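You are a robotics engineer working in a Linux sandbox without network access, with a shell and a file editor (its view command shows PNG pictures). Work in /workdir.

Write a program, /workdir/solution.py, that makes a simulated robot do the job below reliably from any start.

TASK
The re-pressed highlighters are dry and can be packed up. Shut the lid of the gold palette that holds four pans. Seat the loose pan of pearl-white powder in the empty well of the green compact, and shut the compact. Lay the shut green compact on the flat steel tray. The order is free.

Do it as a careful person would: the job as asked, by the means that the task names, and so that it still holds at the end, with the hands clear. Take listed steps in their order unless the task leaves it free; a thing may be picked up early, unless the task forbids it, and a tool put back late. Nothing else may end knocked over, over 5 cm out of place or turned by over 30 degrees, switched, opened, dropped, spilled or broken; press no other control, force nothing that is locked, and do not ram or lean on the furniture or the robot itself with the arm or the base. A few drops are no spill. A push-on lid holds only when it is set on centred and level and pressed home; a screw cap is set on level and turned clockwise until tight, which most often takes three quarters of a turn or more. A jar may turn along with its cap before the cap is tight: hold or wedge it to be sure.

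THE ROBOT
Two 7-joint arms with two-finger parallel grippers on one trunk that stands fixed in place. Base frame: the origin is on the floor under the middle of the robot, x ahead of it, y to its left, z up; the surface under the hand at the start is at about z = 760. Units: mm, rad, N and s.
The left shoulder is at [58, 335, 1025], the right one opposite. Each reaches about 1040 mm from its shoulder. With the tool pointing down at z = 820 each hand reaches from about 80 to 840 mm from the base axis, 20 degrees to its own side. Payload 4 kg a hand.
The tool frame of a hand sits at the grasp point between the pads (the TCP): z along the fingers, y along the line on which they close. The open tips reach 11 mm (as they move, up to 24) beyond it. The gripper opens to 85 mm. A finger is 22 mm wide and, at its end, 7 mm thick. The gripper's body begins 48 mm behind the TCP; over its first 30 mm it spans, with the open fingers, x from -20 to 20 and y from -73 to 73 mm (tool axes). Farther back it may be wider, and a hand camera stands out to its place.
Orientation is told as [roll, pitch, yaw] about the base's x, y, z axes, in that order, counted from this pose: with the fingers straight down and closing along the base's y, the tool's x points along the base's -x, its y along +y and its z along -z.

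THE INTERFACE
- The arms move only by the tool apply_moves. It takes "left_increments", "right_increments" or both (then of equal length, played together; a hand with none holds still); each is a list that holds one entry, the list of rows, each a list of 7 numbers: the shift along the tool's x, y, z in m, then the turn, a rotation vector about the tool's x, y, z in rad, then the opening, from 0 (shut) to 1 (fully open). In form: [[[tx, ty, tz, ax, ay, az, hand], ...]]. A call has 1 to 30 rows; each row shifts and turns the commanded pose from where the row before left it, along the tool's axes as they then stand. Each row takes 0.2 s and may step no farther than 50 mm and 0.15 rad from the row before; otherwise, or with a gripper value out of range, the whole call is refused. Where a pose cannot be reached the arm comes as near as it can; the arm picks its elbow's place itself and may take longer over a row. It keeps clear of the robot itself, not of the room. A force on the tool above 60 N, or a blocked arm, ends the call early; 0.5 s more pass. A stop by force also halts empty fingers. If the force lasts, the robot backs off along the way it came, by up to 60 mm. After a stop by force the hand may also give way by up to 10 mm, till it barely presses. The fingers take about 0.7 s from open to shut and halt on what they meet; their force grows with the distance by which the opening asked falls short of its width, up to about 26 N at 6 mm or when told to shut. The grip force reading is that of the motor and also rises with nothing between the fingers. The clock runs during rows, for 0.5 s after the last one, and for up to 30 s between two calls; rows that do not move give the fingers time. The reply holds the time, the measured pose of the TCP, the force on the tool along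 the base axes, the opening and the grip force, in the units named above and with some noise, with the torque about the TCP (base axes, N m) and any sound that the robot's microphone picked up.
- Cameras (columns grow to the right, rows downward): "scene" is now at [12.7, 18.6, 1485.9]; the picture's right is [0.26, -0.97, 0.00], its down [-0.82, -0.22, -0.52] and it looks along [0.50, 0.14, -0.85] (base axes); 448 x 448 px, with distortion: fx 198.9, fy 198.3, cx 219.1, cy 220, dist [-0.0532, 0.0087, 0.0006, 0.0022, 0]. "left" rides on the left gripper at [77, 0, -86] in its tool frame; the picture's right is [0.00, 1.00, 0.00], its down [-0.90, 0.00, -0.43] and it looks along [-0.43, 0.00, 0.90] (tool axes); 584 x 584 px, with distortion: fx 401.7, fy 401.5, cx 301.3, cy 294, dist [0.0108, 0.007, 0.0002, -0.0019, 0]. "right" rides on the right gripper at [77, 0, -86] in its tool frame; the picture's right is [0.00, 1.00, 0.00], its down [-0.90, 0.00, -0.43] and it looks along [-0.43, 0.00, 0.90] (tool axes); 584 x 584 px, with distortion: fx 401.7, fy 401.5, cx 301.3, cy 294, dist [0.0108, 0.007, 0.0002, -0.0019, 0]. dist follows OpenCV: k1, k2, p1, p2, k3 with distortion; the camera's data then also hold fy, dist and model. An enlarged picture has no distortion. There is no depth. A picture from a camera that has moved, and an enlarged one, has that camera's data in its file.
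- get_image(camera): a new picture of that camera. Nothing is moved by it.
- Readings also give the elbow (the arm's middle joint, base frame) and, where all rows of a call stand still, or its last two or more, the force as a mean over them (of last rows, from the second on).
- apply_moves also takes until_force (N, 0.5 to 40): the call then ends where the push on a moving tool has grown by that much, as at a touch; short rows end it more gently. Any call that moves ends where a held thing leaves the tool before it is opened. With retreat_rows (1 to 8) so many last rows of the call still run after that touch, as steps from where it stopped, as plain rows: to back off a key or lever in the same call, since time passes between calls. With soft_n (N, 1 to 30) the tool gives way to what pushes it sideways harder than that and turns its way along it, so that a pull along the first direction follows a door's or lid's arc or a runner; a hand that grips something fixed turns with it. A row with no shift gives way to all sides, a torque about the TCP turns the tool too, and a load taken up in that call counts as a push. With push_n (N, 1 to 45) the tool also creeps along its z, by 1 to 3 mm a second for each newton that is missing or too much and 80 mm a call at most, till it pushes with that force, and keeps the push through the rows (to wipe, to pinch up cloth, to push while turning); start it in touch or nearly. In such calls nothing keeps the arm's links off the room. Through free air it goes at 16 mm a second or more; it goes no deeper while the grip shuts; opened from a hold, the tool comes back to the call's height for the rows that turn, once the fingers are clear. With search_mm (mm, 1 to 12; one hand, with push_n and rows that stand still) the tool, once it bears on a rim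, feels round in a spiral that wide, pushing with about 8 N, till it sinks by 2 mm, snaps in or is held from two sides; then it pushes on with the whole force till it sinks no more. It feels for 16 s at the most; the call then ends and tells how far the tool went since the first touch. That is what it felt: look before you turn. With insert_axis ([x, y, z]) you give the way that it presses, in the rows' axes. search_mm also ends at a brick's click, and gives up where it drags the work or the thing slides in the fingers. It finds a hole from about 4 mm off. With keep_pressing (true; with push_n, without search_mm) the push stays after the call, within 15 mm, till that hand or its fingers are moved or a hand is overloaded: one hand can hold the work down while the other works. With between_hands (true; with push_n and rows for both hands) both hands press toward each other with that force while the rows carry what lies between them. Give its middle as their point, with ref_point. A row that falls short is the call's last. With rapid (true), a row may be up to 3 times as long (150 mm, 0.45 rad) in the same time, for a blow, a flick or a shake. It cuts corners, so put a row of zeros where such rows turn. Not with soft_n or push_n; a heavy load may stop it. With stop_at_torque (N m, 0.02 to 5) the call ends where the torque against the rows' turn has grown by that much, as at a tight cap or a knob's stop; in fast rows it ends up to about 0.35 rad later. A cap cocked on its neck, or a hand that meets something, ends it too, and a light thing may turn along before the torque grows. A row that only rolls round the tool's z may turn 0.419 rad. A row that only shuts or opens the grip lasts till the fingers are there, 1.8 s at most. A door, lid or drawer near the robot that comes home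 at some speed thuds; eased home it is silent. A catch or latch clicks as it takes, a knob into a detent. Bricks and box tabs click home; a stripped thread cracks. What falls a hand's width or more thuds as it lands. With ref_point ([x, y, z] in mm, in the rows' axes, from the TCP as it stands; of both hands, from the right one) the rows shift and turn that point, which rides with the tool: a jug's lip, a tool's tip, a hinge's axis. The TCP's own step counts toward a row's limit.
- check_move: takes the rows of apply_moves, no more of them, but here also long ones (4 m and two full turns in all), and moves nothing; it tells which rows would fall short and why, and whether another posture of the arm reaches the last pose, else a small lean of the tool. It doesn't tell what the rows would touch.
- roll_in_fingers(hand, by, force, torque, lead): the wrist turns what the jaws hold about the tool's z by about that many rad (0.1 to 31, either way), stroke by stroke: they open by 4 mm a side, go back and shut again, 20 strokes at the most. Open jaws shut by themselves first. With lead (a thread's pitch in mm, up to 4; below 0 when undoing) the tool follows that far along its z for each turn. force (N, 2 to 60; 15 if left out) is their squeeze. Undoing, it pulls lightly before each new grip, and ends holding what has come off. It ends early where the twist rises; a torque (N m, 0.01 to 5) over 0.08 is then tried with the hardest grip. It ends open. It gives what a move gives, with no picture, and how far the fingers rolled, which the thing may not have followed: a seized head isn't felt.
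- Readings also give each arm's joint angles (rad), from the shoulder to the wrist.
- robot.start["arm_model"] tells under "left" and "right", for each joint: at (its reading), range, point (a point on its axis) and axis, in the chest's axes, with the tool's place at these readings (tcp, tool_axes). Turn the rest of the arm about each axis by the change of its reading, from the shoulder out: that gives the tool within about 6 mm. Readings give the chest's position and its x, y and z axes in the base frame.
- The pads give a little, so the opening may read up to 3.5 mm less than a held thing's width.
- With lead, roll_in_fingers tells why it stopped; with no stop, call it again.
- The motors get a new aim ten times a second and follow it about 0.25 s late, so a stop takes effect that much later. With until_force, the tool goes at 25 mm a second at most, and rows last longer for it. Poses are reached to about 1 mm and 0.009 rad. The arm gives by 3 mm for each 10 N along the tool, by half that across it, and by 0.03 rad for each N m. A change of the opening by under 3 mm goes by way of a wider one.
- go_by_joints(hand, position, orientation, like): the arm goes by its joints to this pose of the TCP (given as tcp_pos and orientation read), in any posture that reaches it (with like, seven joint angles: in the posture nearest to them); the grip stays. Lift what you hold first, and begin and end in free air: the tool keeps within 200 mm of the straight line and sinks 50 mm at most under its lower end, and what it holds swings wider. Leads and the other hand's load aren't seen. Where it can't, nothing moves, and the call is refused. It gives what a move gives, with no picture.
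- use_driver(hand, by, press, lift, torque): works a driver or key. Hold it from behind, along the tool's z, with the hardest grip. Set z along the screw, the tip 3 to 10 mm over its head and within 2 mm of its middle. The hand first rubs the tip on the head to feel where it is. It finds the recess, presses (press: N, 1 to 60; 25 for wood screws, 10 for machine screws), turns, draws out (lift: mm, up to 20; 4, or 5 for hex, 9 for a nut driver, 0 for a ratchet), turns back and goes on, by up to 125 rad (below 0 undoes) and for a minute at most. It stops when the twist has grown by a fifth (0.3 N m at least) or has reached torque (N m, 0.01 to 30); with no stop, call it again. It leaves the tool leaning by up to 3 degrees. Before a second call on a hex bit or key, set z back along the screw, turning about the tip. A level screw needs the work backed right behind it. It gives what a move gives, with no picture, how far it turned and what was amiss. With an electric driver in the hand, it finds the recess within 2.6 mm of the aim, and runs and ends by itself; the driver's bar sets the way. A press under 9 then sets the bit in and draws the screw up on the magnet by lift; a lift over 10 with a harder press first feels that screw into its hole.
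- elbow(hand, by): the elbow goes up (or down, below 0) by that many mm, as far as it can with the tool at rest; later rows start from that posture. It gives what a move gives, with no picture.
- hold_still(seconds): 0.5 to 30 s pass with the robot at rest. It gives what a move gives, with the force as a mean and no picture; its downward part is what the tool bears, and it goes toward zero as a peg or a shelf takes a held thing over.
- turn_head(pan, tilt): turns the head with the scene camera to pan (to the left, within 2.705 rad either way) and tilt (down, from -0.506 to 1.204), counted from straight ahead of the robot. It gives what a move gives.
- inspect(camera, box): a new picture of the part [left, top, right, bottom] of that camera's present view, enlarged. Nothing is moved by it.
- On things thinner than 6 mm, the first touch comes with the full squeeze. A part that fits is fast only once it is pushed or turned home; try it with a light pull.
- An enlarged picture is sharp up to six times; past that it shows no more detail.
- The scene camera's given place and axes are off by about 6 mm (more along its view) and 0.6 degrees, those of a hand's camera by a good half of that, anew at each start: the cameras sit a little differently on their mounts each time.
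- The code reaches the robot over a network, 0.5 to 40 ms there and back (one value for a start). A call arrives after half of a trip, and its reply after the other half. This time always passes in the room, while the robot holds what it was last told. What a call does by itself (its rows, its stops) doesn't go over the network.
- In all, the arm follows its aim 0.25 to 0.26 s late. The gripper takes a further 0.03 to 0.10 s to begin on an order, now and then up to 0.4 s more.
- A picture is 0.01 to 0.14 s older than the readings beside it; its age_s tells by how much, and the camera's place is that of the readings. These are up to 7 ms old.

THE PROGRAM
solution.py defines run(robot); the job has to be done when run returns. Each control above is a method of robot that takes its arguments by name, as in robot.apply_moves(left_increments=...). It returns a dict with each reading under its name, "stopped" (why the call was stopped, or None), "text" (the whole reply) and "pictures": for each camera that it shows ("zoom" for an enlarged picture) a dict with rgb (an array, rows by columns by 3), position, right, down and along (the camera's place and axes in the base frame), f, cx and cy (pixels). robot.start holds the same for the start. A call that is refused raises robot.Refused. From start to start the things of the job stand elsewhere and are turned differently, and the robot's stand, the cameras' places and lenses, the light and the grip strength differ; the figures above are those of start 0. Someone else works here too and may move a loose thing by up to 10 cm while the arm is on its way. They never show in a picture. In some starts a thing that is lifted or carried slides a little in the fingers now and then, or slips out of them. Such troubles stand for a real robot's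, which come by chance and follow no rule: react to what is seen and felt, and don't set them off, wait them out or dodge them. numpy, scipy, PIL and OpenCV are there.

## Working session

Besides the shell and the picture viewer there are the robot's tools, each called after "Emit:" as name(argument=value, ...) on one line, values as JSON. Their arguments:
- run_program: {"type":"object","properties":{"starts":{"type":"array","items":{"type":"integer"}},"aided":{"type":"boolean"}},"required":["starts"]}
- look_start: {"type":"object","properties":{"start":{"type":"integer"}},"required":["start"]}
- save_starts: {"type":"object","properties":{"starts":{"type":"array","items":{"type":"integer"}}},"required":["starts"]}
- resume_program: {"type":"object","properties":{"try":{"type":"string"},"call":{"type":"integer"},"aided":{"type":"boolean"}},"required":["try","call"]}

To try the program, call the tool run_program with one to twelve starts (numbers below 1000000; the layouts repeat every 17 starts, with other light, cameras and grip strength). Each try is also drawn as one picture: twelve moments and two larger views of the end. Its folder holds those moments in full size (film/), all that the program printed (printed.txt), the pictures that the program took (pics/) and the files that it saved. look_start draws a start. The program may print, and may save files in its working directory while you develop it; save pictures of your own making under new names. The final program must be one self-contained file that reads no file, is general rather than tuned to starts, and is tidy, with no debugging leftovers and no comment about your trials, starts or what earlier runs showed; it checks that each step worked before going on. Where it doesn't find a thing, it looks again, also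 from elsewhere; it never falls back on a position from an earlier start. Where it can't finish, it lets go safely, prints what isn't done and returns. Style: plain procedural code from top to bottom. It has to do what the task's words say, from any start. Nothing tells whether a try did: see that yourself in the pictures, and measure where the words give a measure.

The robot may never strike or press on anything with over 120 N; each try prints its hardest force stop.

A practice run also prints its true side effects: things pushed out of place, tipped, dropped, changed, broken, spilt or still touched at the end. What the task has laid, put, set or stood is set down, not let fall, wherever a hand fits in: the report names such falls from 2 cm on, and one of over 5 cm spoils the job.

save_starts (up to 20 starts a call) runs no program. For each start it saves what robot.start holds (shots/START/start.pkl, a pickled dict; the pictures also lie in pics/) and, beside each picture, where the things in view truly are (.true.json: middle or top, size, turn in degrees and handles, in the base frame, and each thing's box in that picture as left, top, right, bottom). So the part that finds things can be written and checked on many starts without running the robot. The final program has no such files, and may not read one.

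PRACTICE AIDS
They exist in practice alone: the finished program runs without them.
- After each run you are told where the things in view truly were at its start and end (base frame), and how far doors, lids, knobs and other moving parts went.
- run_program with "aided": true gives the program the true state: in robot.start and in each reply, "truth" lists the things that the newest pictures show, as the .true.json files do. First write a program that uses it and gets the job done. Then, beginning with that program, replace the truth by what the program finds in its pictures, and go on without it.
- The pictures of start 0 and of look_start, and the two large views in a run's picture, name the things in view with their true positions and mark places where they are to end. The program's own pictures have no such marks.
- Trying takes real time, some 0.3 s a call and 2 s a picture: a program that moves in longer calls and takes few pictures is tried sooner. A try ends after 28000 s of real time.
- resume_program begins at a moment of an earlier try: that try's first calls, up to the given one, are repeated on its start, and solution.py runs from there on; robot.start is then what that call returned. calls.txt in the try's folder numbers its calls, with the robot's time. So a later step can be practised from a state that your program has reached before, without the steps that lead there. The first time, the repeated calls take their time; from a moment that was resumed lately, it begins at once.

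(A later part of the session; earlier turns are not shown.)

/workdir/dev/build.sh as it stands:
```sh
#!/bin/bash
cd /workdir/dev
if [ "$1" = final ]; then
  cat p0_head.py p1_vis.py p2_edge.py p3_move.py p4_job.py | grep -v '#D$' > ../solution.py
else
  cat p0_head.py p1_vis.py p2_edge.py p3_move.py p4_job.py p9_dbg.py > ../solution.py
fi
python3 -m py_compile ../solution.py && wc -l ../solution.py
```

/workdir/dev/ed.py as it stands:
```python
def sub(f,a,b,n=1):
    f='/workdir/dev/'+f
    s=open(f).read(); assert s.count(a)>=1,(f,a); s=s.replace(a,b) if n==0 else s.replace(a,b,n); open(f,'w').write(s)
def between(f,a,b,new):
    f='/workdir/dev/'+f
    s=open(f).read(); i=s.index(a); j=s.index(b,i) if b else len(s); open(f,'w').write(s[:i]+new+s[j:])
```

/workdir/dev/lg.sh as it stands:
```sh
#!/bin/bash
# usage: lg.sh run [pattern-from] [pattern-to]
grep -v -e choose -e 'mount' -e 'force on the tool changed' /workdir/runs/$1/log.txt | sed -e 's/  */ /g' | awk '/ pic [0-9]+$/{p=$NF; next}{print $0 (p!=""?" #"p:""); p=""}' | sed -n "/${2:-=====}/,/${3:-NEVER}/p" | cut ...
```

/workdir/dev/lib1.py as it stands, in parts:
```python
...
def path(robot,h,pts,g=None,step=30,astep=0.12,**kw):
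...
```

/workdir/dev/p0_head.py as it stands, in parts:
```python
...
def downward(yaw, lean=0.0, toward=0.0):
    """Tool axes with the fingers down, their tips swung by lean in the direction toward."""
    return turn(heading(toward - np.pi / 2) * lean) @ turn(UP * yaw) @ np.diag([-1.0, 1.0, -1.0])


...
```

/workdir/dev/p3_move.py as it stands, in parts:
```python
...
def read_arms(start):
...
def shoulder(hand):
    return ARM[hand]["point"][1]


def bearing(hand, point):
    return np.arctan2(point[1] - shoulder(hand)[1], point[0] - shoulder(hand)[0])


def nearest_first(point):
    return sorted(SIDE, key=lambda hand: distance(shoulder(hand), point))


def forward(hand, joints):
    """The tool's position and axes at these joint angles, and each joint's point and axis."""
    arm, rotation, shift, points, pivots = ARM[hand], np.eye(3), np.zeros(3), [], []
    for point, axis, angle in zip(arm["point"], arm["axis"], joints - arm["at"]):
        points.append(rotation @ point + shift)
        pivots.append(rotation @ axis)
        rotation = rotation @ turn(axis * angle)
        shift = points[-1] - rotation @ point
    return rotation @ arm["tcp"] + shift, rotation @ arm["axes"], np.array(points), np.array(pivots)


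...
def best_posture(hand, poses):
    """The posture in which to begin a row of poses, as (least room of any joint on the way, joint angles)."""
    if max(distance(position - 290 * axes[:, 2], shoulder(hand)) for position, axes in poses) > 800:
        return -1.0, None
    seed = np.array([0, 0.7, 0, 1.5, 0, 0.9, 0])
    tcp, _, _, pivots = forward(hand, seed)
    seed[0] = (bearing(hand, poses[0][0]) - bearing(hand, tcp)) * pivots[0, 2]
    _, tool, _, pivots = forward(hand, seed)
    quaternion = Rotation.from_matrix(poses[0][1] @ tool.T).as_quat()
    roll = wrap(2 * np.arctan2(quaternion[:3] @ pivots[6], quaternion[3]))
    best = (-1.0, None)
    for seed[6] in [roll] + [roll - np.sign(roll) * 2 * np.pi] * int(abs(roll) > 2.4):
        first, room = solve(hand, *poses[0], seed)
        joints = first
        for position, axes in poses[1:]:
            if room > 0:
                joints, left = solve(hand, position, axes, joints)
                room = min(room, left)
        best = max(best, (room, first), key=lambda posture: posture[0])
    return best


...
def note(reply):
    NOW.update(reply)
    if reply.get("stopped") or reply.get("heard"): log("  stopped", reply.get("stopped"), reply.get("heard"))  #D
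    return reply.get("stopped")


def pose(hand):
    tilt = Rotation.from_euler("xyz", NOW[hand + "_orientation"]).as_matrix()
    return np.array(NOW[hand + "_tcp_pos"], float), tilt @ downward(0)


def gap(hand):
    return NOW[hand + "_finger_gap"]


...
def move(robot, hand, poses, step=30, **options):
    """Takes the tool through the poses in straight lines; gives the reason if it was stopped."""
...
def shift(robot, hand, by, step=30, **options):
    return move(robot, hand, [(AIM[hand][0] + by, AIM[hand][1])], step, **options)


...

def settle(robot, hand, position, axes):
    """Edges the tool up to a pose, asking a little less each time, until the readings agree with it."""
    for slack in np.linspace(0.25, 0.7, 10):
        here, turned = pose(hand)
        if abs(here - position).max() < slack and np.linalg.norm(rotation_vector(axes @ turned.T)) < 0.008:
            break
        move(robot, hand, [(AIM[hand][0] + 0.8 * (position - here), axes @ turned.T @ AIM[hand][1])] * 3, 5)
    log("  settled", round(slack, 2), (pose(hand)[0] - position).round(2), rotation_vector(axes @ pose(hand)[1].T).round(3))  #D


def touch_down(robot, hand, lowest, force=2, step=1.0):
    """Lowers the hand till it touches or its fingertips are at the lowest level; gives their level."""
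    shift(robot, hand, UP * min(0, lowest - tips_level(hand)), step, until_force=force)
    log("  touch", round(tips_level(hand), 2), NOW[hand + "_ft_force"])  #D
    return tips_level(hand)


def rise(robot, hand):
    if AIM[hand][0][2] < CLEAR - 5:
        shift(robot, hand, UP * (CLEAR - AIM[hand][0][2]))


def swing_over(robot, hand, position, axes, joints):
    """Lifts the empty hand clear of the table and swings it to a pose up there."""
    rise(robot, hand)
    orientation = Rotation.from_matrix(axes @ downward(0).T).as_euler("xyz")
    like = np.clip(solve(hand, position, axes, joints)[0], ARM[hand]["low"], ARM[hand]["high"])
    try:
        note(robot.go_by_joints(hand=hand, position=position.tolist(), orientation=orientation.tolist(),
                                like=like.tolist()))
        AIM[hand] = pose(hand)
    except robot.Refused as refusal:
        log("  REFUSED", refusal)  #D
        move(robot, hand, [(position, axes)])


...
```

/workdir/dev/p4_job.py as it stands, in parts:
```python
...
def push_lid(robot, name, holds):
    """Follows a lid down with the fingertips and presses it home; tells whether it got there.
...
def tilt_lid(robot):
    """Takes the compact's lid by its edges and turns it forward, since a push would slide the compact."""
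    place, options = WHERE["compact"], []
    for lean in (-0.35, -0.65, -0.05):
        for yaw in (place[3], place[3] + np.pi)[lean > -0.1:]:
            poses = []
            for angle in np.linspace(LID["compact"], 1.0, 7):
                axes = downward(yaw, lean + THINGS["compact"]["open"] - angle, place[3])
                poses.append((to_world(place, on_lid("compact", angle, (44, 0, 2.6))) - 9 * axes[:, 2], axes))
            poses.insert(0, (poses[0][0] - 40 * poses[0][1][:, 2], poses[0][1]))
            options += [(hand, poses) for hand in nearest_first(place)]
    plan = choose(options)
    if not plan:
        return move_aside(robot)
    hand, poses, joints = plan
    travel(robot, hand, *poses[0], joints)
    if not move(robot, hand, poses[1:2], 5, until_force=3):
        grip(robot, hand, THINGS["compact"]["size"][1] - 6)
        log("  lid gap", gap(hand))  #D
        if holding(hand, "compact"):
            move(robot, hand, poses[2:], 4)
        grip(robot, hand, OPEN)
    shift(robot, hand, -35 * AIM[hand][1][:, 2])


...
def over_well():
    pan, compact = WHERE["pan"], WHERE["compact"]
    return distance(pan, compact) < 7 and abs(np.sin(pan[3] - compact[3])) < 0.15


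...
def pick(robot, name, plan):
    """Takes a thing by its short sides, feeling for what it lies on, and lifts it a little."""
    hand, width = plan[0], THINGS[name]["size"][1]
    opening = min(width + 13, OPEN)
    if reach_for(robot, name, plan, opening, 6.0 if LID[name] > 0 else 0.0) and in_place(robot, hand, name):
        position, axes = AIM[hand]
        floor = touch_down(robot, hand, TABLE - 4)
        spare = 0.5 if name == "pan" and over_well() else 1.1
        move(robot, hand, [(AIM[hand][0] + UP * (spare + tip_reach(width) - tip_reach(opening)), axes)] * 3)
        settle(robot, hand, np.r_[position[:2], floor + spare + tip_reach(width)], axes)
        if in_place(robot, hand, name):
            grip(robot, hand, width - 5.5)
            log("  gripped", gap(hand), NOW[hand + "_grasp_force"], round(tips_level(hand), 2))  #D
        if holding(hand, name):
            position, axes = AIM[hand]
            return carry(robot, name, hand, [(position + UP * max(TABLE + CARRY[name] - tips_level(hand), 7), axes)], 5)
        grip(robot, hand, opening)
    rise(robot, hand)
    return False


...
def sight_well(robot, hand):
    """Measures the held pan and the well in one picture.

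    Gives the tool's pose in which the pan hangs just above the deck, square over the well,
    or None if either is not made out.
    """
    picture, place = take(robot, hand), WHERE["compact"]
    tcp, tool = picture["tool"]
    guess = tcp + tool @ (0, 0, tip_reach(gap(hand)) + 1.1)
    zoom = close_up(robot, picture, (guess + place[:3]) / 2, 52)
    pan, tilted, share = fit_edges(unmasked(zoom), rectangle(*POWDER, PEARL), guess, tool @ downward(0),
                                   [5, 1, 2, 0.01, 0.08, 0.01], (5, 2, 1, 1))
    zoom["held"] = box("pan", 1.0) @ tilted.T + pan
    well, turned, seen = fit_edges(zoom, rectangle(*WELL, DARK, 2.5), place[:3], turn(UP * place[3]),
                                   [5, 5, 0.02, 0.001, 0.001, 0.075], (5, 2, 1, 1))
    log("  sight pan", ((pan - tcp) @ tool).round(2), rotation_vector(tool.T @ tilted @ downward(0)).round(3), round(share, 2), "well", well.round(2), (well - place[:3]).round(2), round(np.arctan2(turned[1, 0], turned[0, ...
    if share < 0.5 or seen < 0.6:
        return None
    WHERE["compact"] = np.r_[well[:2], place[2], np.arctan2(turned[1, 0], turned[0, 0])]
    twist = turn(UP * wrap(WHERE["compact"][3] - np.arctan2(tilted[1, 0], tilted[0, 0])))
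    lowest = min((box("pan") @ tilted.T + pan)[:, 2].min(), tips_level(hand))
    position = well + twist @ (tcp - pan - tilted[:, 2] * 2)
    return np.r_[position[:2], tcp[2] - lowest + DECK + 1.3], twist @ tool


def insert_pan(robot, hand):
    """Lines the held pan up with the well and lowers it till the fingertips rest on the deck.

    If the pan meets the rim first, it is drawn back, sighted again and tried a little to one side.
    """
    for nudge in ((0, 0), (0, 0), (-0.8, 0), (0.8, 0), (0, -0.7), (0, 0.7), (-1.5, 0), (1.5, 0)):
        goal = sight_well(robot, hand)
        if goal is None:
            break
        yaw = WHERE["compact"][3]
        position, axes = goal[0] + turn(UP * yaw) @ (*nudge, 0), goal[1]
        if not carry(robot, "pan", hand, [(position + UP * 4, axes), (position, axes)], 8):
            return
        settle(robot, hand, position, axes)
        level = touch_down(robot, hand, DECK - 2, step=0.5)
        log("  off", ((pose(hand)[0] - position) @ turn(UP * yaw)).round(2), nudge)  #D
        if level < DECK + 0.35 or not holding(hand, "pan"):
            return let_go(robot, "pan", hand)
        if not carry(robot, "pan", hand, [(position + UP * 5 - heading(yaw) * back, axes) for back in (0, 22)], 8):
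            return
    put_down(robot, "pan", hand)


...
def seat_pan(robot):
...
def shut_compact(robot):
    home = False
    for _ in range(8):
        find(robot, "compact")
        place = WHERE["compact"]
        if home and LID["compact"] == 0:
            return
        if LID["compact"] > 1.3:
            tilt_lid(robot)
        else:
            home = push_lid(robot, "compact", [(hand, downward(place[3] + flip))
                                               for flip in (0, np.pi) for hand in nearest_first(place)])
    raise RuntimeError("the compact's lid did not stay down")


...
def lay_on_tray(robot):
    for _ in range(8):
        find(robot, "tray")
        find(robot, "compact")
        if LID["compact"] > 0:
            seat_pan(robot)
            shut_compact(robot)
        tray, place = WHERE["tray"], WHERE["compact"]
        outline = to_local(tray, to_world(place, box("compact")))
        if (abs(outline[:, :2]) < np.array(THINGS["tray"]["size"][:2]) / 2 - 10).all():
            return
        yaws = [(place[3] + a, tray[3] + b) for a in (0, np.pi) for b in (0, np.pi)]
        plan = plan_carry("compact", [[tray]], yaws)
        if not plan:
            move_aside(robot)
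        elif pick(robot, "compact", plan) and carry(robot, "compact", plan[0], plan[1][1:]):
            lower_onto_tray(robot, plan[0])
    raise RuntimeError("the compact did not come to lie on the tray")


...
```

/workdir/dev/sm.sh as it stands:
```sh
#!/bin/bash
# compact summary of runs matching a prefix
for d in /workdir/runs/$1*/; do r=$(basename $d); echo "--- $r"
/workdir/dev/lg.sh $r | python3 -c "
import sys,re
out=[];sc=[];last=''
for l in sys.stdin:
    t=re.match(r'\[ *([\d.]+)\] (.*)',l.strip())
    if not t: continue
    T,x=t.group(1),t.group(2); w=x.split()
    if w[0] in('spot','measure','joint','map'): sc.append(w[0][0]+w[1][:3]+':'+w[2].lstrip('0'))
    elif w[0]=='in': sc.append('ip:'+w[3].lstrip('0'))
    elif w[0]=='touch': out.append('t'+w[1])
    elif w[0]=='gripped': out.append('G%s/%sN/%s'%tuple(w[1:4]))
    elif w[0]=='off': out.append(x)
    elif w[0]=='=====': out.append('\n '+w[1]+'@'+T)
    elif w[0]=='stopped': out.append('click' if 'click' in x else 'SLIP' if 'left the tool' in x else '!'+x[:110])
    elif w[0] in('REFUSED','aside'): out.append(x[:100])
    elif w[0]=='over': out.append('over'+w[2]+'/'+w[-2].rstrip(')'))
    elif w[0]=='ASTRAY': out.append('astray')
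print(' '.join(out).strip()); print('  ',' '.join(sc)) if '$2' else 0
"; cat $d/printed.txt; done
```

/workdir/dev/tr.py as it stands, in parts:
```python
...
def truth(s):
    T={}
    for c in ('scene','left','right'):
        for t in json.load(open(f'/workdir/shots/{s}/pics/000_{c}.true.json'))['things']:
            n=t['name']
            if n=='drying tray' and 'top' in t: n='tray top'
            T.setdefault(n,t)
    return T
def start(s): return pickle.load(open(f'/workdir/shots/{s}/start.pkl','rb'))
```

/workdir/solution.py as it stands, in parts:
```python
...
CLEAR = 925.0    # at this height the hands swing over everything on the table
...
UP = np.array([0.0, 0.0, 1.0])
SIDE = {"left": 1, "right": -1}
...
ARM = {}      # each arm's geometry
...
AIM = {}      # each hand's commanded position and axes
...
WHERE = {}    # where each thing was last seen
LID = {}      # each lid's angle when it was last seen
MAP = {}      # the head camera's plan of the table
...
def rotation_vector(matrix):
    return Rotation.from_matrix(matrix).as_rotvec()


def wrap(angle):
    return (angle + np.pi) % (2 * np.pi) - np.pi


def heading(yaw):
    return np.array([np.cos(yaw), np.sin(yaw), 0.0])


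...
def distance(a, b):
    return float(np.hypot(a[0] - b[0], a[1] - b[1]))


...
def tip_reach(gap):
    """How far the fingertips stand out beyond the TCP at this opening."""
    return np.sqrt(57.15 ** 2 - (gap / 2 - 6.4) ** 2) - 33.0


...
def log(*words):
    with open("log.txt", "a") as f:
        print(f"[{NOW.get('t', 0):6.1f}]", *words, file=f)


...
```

Emit:
resume_program(try="012_start26", call=63, aided=true)

```text
start 26: the program ran to its end; ended at 159 s after 6 calls; force stops 0; side effects: none; picture: runs/014_start26/film.png
truly, at the start (base frame, mm): palette lid middle [840.0, -37.0, 804.0], turned to 105.0 degrees (shut 0.0, open 180.0); pearl highlighter pan middle [584.0, -286.0, 762.0], turned -72.0 degrees; well of the compact top [670.0, -126.0, 763.0], turned 96.0 degrees; compact lid middle [632.0, -130.0, 792.0], turned to 110.1 degrees (shut 0.0, open 110.0); powder compact middle [670.0, -126.0, 764.0], turned 96.0 degrees; drying tray top [488.0, 255.0, 761.0], turned -77.0 degrees; drying tray middle [488.0, 255.0, 764.0], turned -77.0 degrees; peach highlighter pan middle [792.0, 5.0, 771.0], turned -87.0 degrees; paper towel middle [823.0, -255.0, 761.0], its own corners [[802.0, -177.0, 764.0], [747.0, -283.0, 760.0], [845.0, -333.0, 760.0], [899.0, -226.0, 761.0]], 100% lying open; lipstick cap middle [835.0, 135.0, 775.0], turned 86.0 degrees; silicone applicator brush middle [842.0, 169.0, 769.0], turned 0.0 degrees; makeup spatula middle [835.0, 185.0, 767.0], turned -1.0 degrees; pan tamper middle [850.0, -395.0, 789.0], turned -75.0 degrees; copper highlighter pan middle [823.0, 6.0, 771.0], turned -87.0 degrees; ribbed hand towel middle [848.0, 50.0, 763.0], its own corners [[705.0, 223.0, 763.0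], [715.0, -126.0, 763.0], [974.0, -138.0, 763.0], [970.0, 234.0, 763.0]], 100% lying open; highlighter palette middle [838.0, 7.0, 770.0], turned -87.0 degrees
truly, at the end (base frame, mm): palette lid middle [838.0, 7.0, 776.0], turned to -0.0 degrees (shut 0.0, open 180.0); pearl highlighter pan middle [584.0, -286.0, 762.0], turned -72.0 degrees; well of the compact top [670.0, -126.0, 763.0], turned 96.0 degrees; compact lid middle [632.0, -130.0, 792.0], turned to 110.1 degrees (shut 0.0, open 110.0); powder compact middle [670.0, -126.0, 764.0], turned 96.0 degrees; drying tray top [488.0, 255.0, 761.0], turned -77.0 degrees; paper towel middle [823.0, -255.0, 761.0], its own corners [[802.0, -177.0, 764.0], [747.0, -283.0, 760.0], [845.0, -333.0, 760.0], [899.0, -226.0, 761.0]], 100% lying open; sticky note middle [550.0, 650.0, 760.0], its own corners [[511.0, 684.0, 760.0], [516.0, 611.0, 760.0], [589.0, 616.0, 760.0], [584.0, 689.0, 760.0]], 100% lying open; sticky note middle [550.0, 550.0, 760.0], its own corners [[512.0, 585.0, 760.0], [515.0, 512.0, 760.0], [588.0, 515.0, 760.0], [585.0, 588.0, 760.0]], 100% lying open; sponge middle [740.0, -650.0, 776.0]; compact lid middle [980.0, -325.0, 771.0], turned to -0.0 degrees (shut 0.0, open 110.0); porcelain mixing dish middle [895.0, -550.0, 775.0], turned -90.0 degrees; cut gift card middle [948.0, -101.0, 766.0], turned 52.0 degrees; ribbed hand towel middle [848.0, 50.0, 763.0], its own corners [[705.0, 223.0, 763.0], [715.0, -126.0, 763.0], [974.0, -138.0, 763.0], [970.0, 234.0, 763.0]], 100% lying open; compact lid middle [1011.0, -209.0, 771.0], turned to -0.0 degrees (shut 0.0, open 110.0); drying tray middle [488.0, 255.0, 764.0], turned -77.0 degrees
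truly, parts that move: palette lid turns from 0 (shut) to 180 (open) degrees: 105 at the start, -0 to 105 on the way, -0 at the end; compact lid turns from 0 (shut) to 110 (open) degrees: 110.1 at the start, 110.1 to 110.1 on the way, 110.1 at the end; compact lid turns from 0 (shut) to 110 (open) degrees: 110.1 at the start, 110.1 to 110.1 on the way, 110.1 at the end; compact lid turns from 0 (shut) to 110 (open) degrees: -0 at the start, -0 to -0 on the way, -0 at the end; compact lid turns from 0 (shut) to 110 (open) degrees: -0 at the start, -0 to -0 on the way, -0 at the end
start 152.2 [0. 0. 0.] 62.3 763.49 [-0.5, -0.4, 0.6] 0.0
55 153.4 [0.2 0.2 1.2] 55.3 763.15 [0.1, -0.2, 0.1] 0.1
51.5 154.3 [0.1 0.3 1.1] 51.1 762.25 [-0.2, 0.6, 0.1] 0.2
47.5 155.3 [0.3 0.3 2.2] 47.7 762.78 [-0.5, -0.2, 3.7] 0.3
43.5 156.4 [1.3 0.  3.6] 43.9 763.61 [0.0, 0.1, 4.6] 0.1
```

```bash
cd /workdir/dev; python3 - <<'E'
from ed import *
between('p3_move.py','def settle(','def touch_down(','''def settle(robot, hand, position, axes, loose=1.0):
    """Edges the tool up to a pose until it rests there, asking a little less each time.

    loose tells how many times wider than the height the rest of the pose may be off.
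    """
    for slack in np.linspace(0.25, 0.7, 10):
        note(robot.hold_still(seconds=1.0))
        here, turned = pose(hand)
        if (abs(here - position) < slack * np.array([loose, loose, 1])).all() and \\
                np.linalg.norm(rotation_vector(axes @ turned.T)) < 0.008 * loose:
            break
        move(robot, hand, [(AIM[hand][0] + 0.6 * (position - here), axes @ turned.T @ AIM[hand][1])])
    log("  settled", round(slack, 2), (pose(hand)[0] - position).round(2), rotation_vector(axes @ pose(hand)[1].T).round(3))  #D


''')
between('p3_move.py','def rise(','def swing_over(','''def rise(robot, hand):
    """Lifts the hand clear of the table, drawing it in as far as the arm is too short to go straight up."""
    position, axes = AIM[hand]
    if position[2] < CLEAR - 5:
        goal = np.r_[position[:2], CLEAR]
        inward = max(0, stretch(hand, goal, axes) + 15) * heading(bearing(hand, goal))
        move(robot, hand, [(position + UP * min(30, CLEAR - position[2]), axes), (goal - inward, axes)])


''')
sub('p3_move.py','''def forward(hand, joints):''','''def stretch(hand, position, axes):
    """By how much a pose lies beyond the arm's full length; below 0 if it is within reach."""
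    elbow, wrist = ARM[hand]["point"][[3, 5]]
    length = np.linalg.norm(elbow - shoulder(hand)) + np.linalg.norm(wrist - elbow)
    return np.linalg.norm(position + axes @ ((wrist - ARM[hand]["tcp"]) @ ARM[hand]["axes"]) - shoulder(hand)) - length


def forward(hand, joints):''')
sub('p3_move.py','''    if max(distance(position - 290 * axes[:, 2], shoulder(hand)) for position, axes in poses) > 800:''','''    if max(stretch(hand, position, axes) for position, axes in poses) > -10:''')
sub('p4_job.py','''        move(robot, hand, [(AIM[hand][0] + UP * (spare + tip_reach(width) - tip_reach(opening)), axes)] * 3)
        settle(robot, hand, np.r_[position[:2], floor + spare + tip_reach(width)], axes)
''','''        shift(robot, hand, UP * (spare + tip_reach(width) - tip_reach(opening)))
        settle(robot, hand, np.r_[position[:2], floor + spare + tip_reach(width)], axes, 4)
''')
sub('p4_job.py','over_well() else 1.1','over_well() else 1.0')
sub('p4_job.py','tip_reach(gap(hand)) + 1.1)','tip_reach(gap(hand)) + 1.0)')
sub('p4_job.py','DECK + 0.35','DECK + 0.4')
sub('p4_job.py','''            poses.insert(0, (poses[0][0] - 40 * poses[0][1][:, 2], poses[0][1]))
''','''            first, last = [(position - 40 * axes[:, 2], axes) for position, axes in (poses[0], poses[-1])]
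            poses = [first] + poses + [last]
''')
sub('p4_job.py','move(robot, hand, poses[2:], 4)','move(robot, hand, poses[2:-1], 4)')
sub('p4_job.py','-35 * AIM[hand][1][:, 2]','-40 * AIM[hand][1][:, 2]')
E
./build.sh; cat > t5.py <<'E'
import sys; sys.path.insert(0,'/workdir')
from solution import *
from tr import *
read_arms(start(2))
for h in SIDE: print(ARM[h]['point'].round(0), ARM[h]['tcp'], (ARM[h]['point'][5]-ARM[h]['tcp'])@ARM[h]['axes'])
for j in ([0.944,1.347,0.105,0.037,-0.099,1.751,-0.705],[0.295,1.414,-1.079,0.035,-2.133,-1.972,-0.248],[0.3,1,0,0.2,0,1.6,0],[0.3,1,0,0.3,0,1.6,0],[0.3,1,0,0.45,0,1.6,0],[0.3,1,0,0.6,0,1.6,0]):
    p,R,_,_=forward('right',np.array(j)); print(p.round(0),stretch('right',p,R).round(1))
E
python3 t5.py; cat tr.py
```

```text
1134 ../solution.py
[[  60.  330.  896.]
 [  62.  335. 1024.]
 [ 142.  317. 1218.]
 [ 216.  288. 1413.]
 [ 371.  153. 1380.]
 [ 452.   87. 1362.]
 [ 452.   87. 1194.]] [ 451.92   86.41 1052.4 ] [  -0.15    0.12 -309.5 ]
[[  60. -330.  896.]
 [  56. -334. 1024.]
 [ 131. -437. 1192.]
 [ 207. -533. 1363.]
 [ 360. -391. 1364.]
 [ 439. -321. 1362.]
 [ 439. -321. 1194.]] [ 438.94 -320.99 1052.4 ] [  -0.05   -0.04 -309.5 ]
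[485. 253. 865.] 4.8
[ 671. -124.  847.] 4.8
[ 777. -107. 1074.] 0.6
[ 758. -113. 1035.] -3.8
[ 723. -124.  981.] -13.7
[ 681. -137.  934.] -27.6
import json,pickle
def truth(s):
    T={}
    for c in ('scene','left','right'):
        for t in json.load(open(f'/workdir/shots/{s}/pics/000_{c}.true.json'))['things']:
            n=t['name']
            if n=='drying tray' and 'top' in t: n='tray top'
            T.setdefault(n,t)
    return T
def start(s): return pickle.load(open(f'/workdir/shots/{s}/start.pkl','rb'))
```

```bash
cd /workdir/dev; cat > t6.py <<'E'
import sys,time; sys.path.insert(0,'/workdir')
import solution as S
from solution import *
from tr import *
from multiprocessing import Pool
class Stop(Exception): pass
last=[]
def tv(robot,hand,*a): raise Stop(hand)
def aside(robot): raise Stop('ASIDE')
S.travel=tv; S.move_aside=aside; S.find=lambda *a:None
S.log=lambda *a: last.append(a) if a[0]=='choose' else None
MAP.update(bare=np.ones((340,700),bool),scale=2.0,origin=np.array([300,-700.]))
def tryit(f,*a):
    last.clear()
    try: r=f(*a); return 'none' if not r else f'{r[0][0]}{last[-1][2]}'
    except Stop as e: return f'{str(e)[0]}{last[-1][2]}'
    except RuntimeError as e: return 'FAIL'
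def one(s):
    T=truth(s); read_arms(start(s)); o=f'{s:2d}'
    for n,k in (('pan','pearl highlighter pan'),('compact','powder compact'),('tray','drying tray')):
        if k not in T: return o+' no '+k
        t=T[k]; WHERE[n]=np.array([*t['centre'][:2],760,wrap(np.radians(t['yaw']+90))])
    pl=T.get('palette lid'); LID.update(compact=1.92,palette=1.83)
    if pl:
        WHERE['palette']=np.array([pl['centre'][0]-2,pl['centre'][1]+44,765,-1.52]); p=WHERE['palette']
        o+=' pal '+tryit(shut_palette,None)+' look '+' '.join(tryit(look_at,None,p,p[3]+f) for f in (0,np.pi))
    c=WHERE['compact']
    o+=' | clook '+' '.join(tryit(look_at,None,c,c[3]+f) for f in (0,np.pi))
    o+=' pan '+tryit(plan_pan)+' tilt '+tryit(shut_compact,None); LID['compact']=1.05
    o+=' push '+tryit(shut_compact,None); LID['compact']=0
    o+=' tray '+tryit(lay_on_tray,None)
    return o
print('\n'.join(Pool(6).map(one,range(17))))
E
OMP_NUM_THREADS=1 python3 t6.py
```

```text
 0 pal l0.43 look l0.99 l0.79 | clook r0.81 r0.74 pan none tilt r0.55 push r0.87 tray l0.58
 1 pal r0.49 look l0.69 l0.41 | clook r0.94 r0.93 pan r0.84 tilt r0.85 push r0.84 tray r0.52
 2 pal l0.69 look l1.08 l0.92 | clook r0.85 r0.9 pan r0.72 tilt r0.63 push r0.98 tray r0.82
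 3 pal l1.11 look l1.14 l1.22 | clook r0.89 r0.94 pan r0.4 tilt r0.6 push r0.76 tray A0.05
 4 pal l0.87 look l1.15 l1.02 | clook l0.82 l0.75 pan r0.37 tilt l0.54 push l0.88 tray l0.38
 5 pal l0.43 look l0.99 l0.79 | clook r0.85 r0.78 pan r0.5 tilt r0.58 push r0.92 tray r1.07
 6 pal l0.87 look l1.14 l1.02 | clook r0.75 l0.79 pan r0.78 tilt r0.47 push r0.81 tray l0.39
 7 pal l0.76 look l0.81 l0.6 | clook r0.52 r0.92 pan r0.44 tilt r0.3 push r0.45 tray r0.48
 8 pal l0.76 look l0.8 l0.6 | clook l0.91 l0.9 pan r0.49 tilt l0.91 push l0.91 tray l0.65
 9 pal r0.49 look l0.69 l0.41 | clook r0.43 r0.35 pan r0.82 tilt A0.05 push r0.82 tray A0.05
10 pal l0.96 look l1.13 l1.16 | clook l0.89 l0.42 pan l0.68 tilt r0.65 push l0.55 tray l0.39
11 pal l0.69 look l1.08 l0.92 | clook l0.41 l0.93 pan r0.56 tilt r0.65 push l0.42 tray l0.43
12 pal l0.69 look l1.08 l0.92 | clook l0.9 l0.86 pan r0.37 tilt l0.78 push l0.96 tray l0.52
13 no drying tray
14 pal l0.69 look l1.08 l0.92 | clook r0.69 r0.77 pan r0.4 tilt r0.66 push r0.9 tray r0.65
15 pal l1.11 look l1.14 l1.23 | clook r0.87 r0.94 pan r0.7 tilt r0.51 push r0.89 tray l0.53
16 no drying tray
```

```bash
cd /workdir/dev; python3 - <<'E'
from ed import *
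sub('p4_job.py','''        if LID["compact"] > 1.3:
            tilt_lid(robot)
        else:
            home = push_lid(robot, "compact", [(hand, downward(place[3] + flip))
                                               for flip in (0, np.pi) for hand in nearest_first(place)])
''','''        if LID["compact"] < 1.3:
            home = push_lid(robot, "compact", [(hand, downward(place[3] + flip))
                                               for flip in (0, np.pi) for hand in nearest_first(place)])
        elif over_well():
            tilt_lid(robot)
        else:
            seat_pan(robot)
''')
sub('p4_job.py','''        if LID["compact"] > 0:
            seat_pan(robot)
            shut_compact(robot)
''','''        if LID["compact"] > 0:
            shut_compact(robot)
''')
sub('p3_move.py','''log("  stopped", reply.get("stopped"), reply.get("heard"))''','''log("  stopped", None if "changed by as much" in (reply.get("stopped") or "") else reply.get("stopped"), reply.get("heard"))''')
E
sed -i "s/elif w\[0\]=='stopped': out.append('click'/elif x=='stopped None None': pass\n    elif w[0]=='stopped': out.append('click'/" sm.sh; sed -i "s/-e 'force on the tool changed'/-e 'stopped None None'/" lg.sh; ./build.sh
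```

```text
1135 ../solution.py
```

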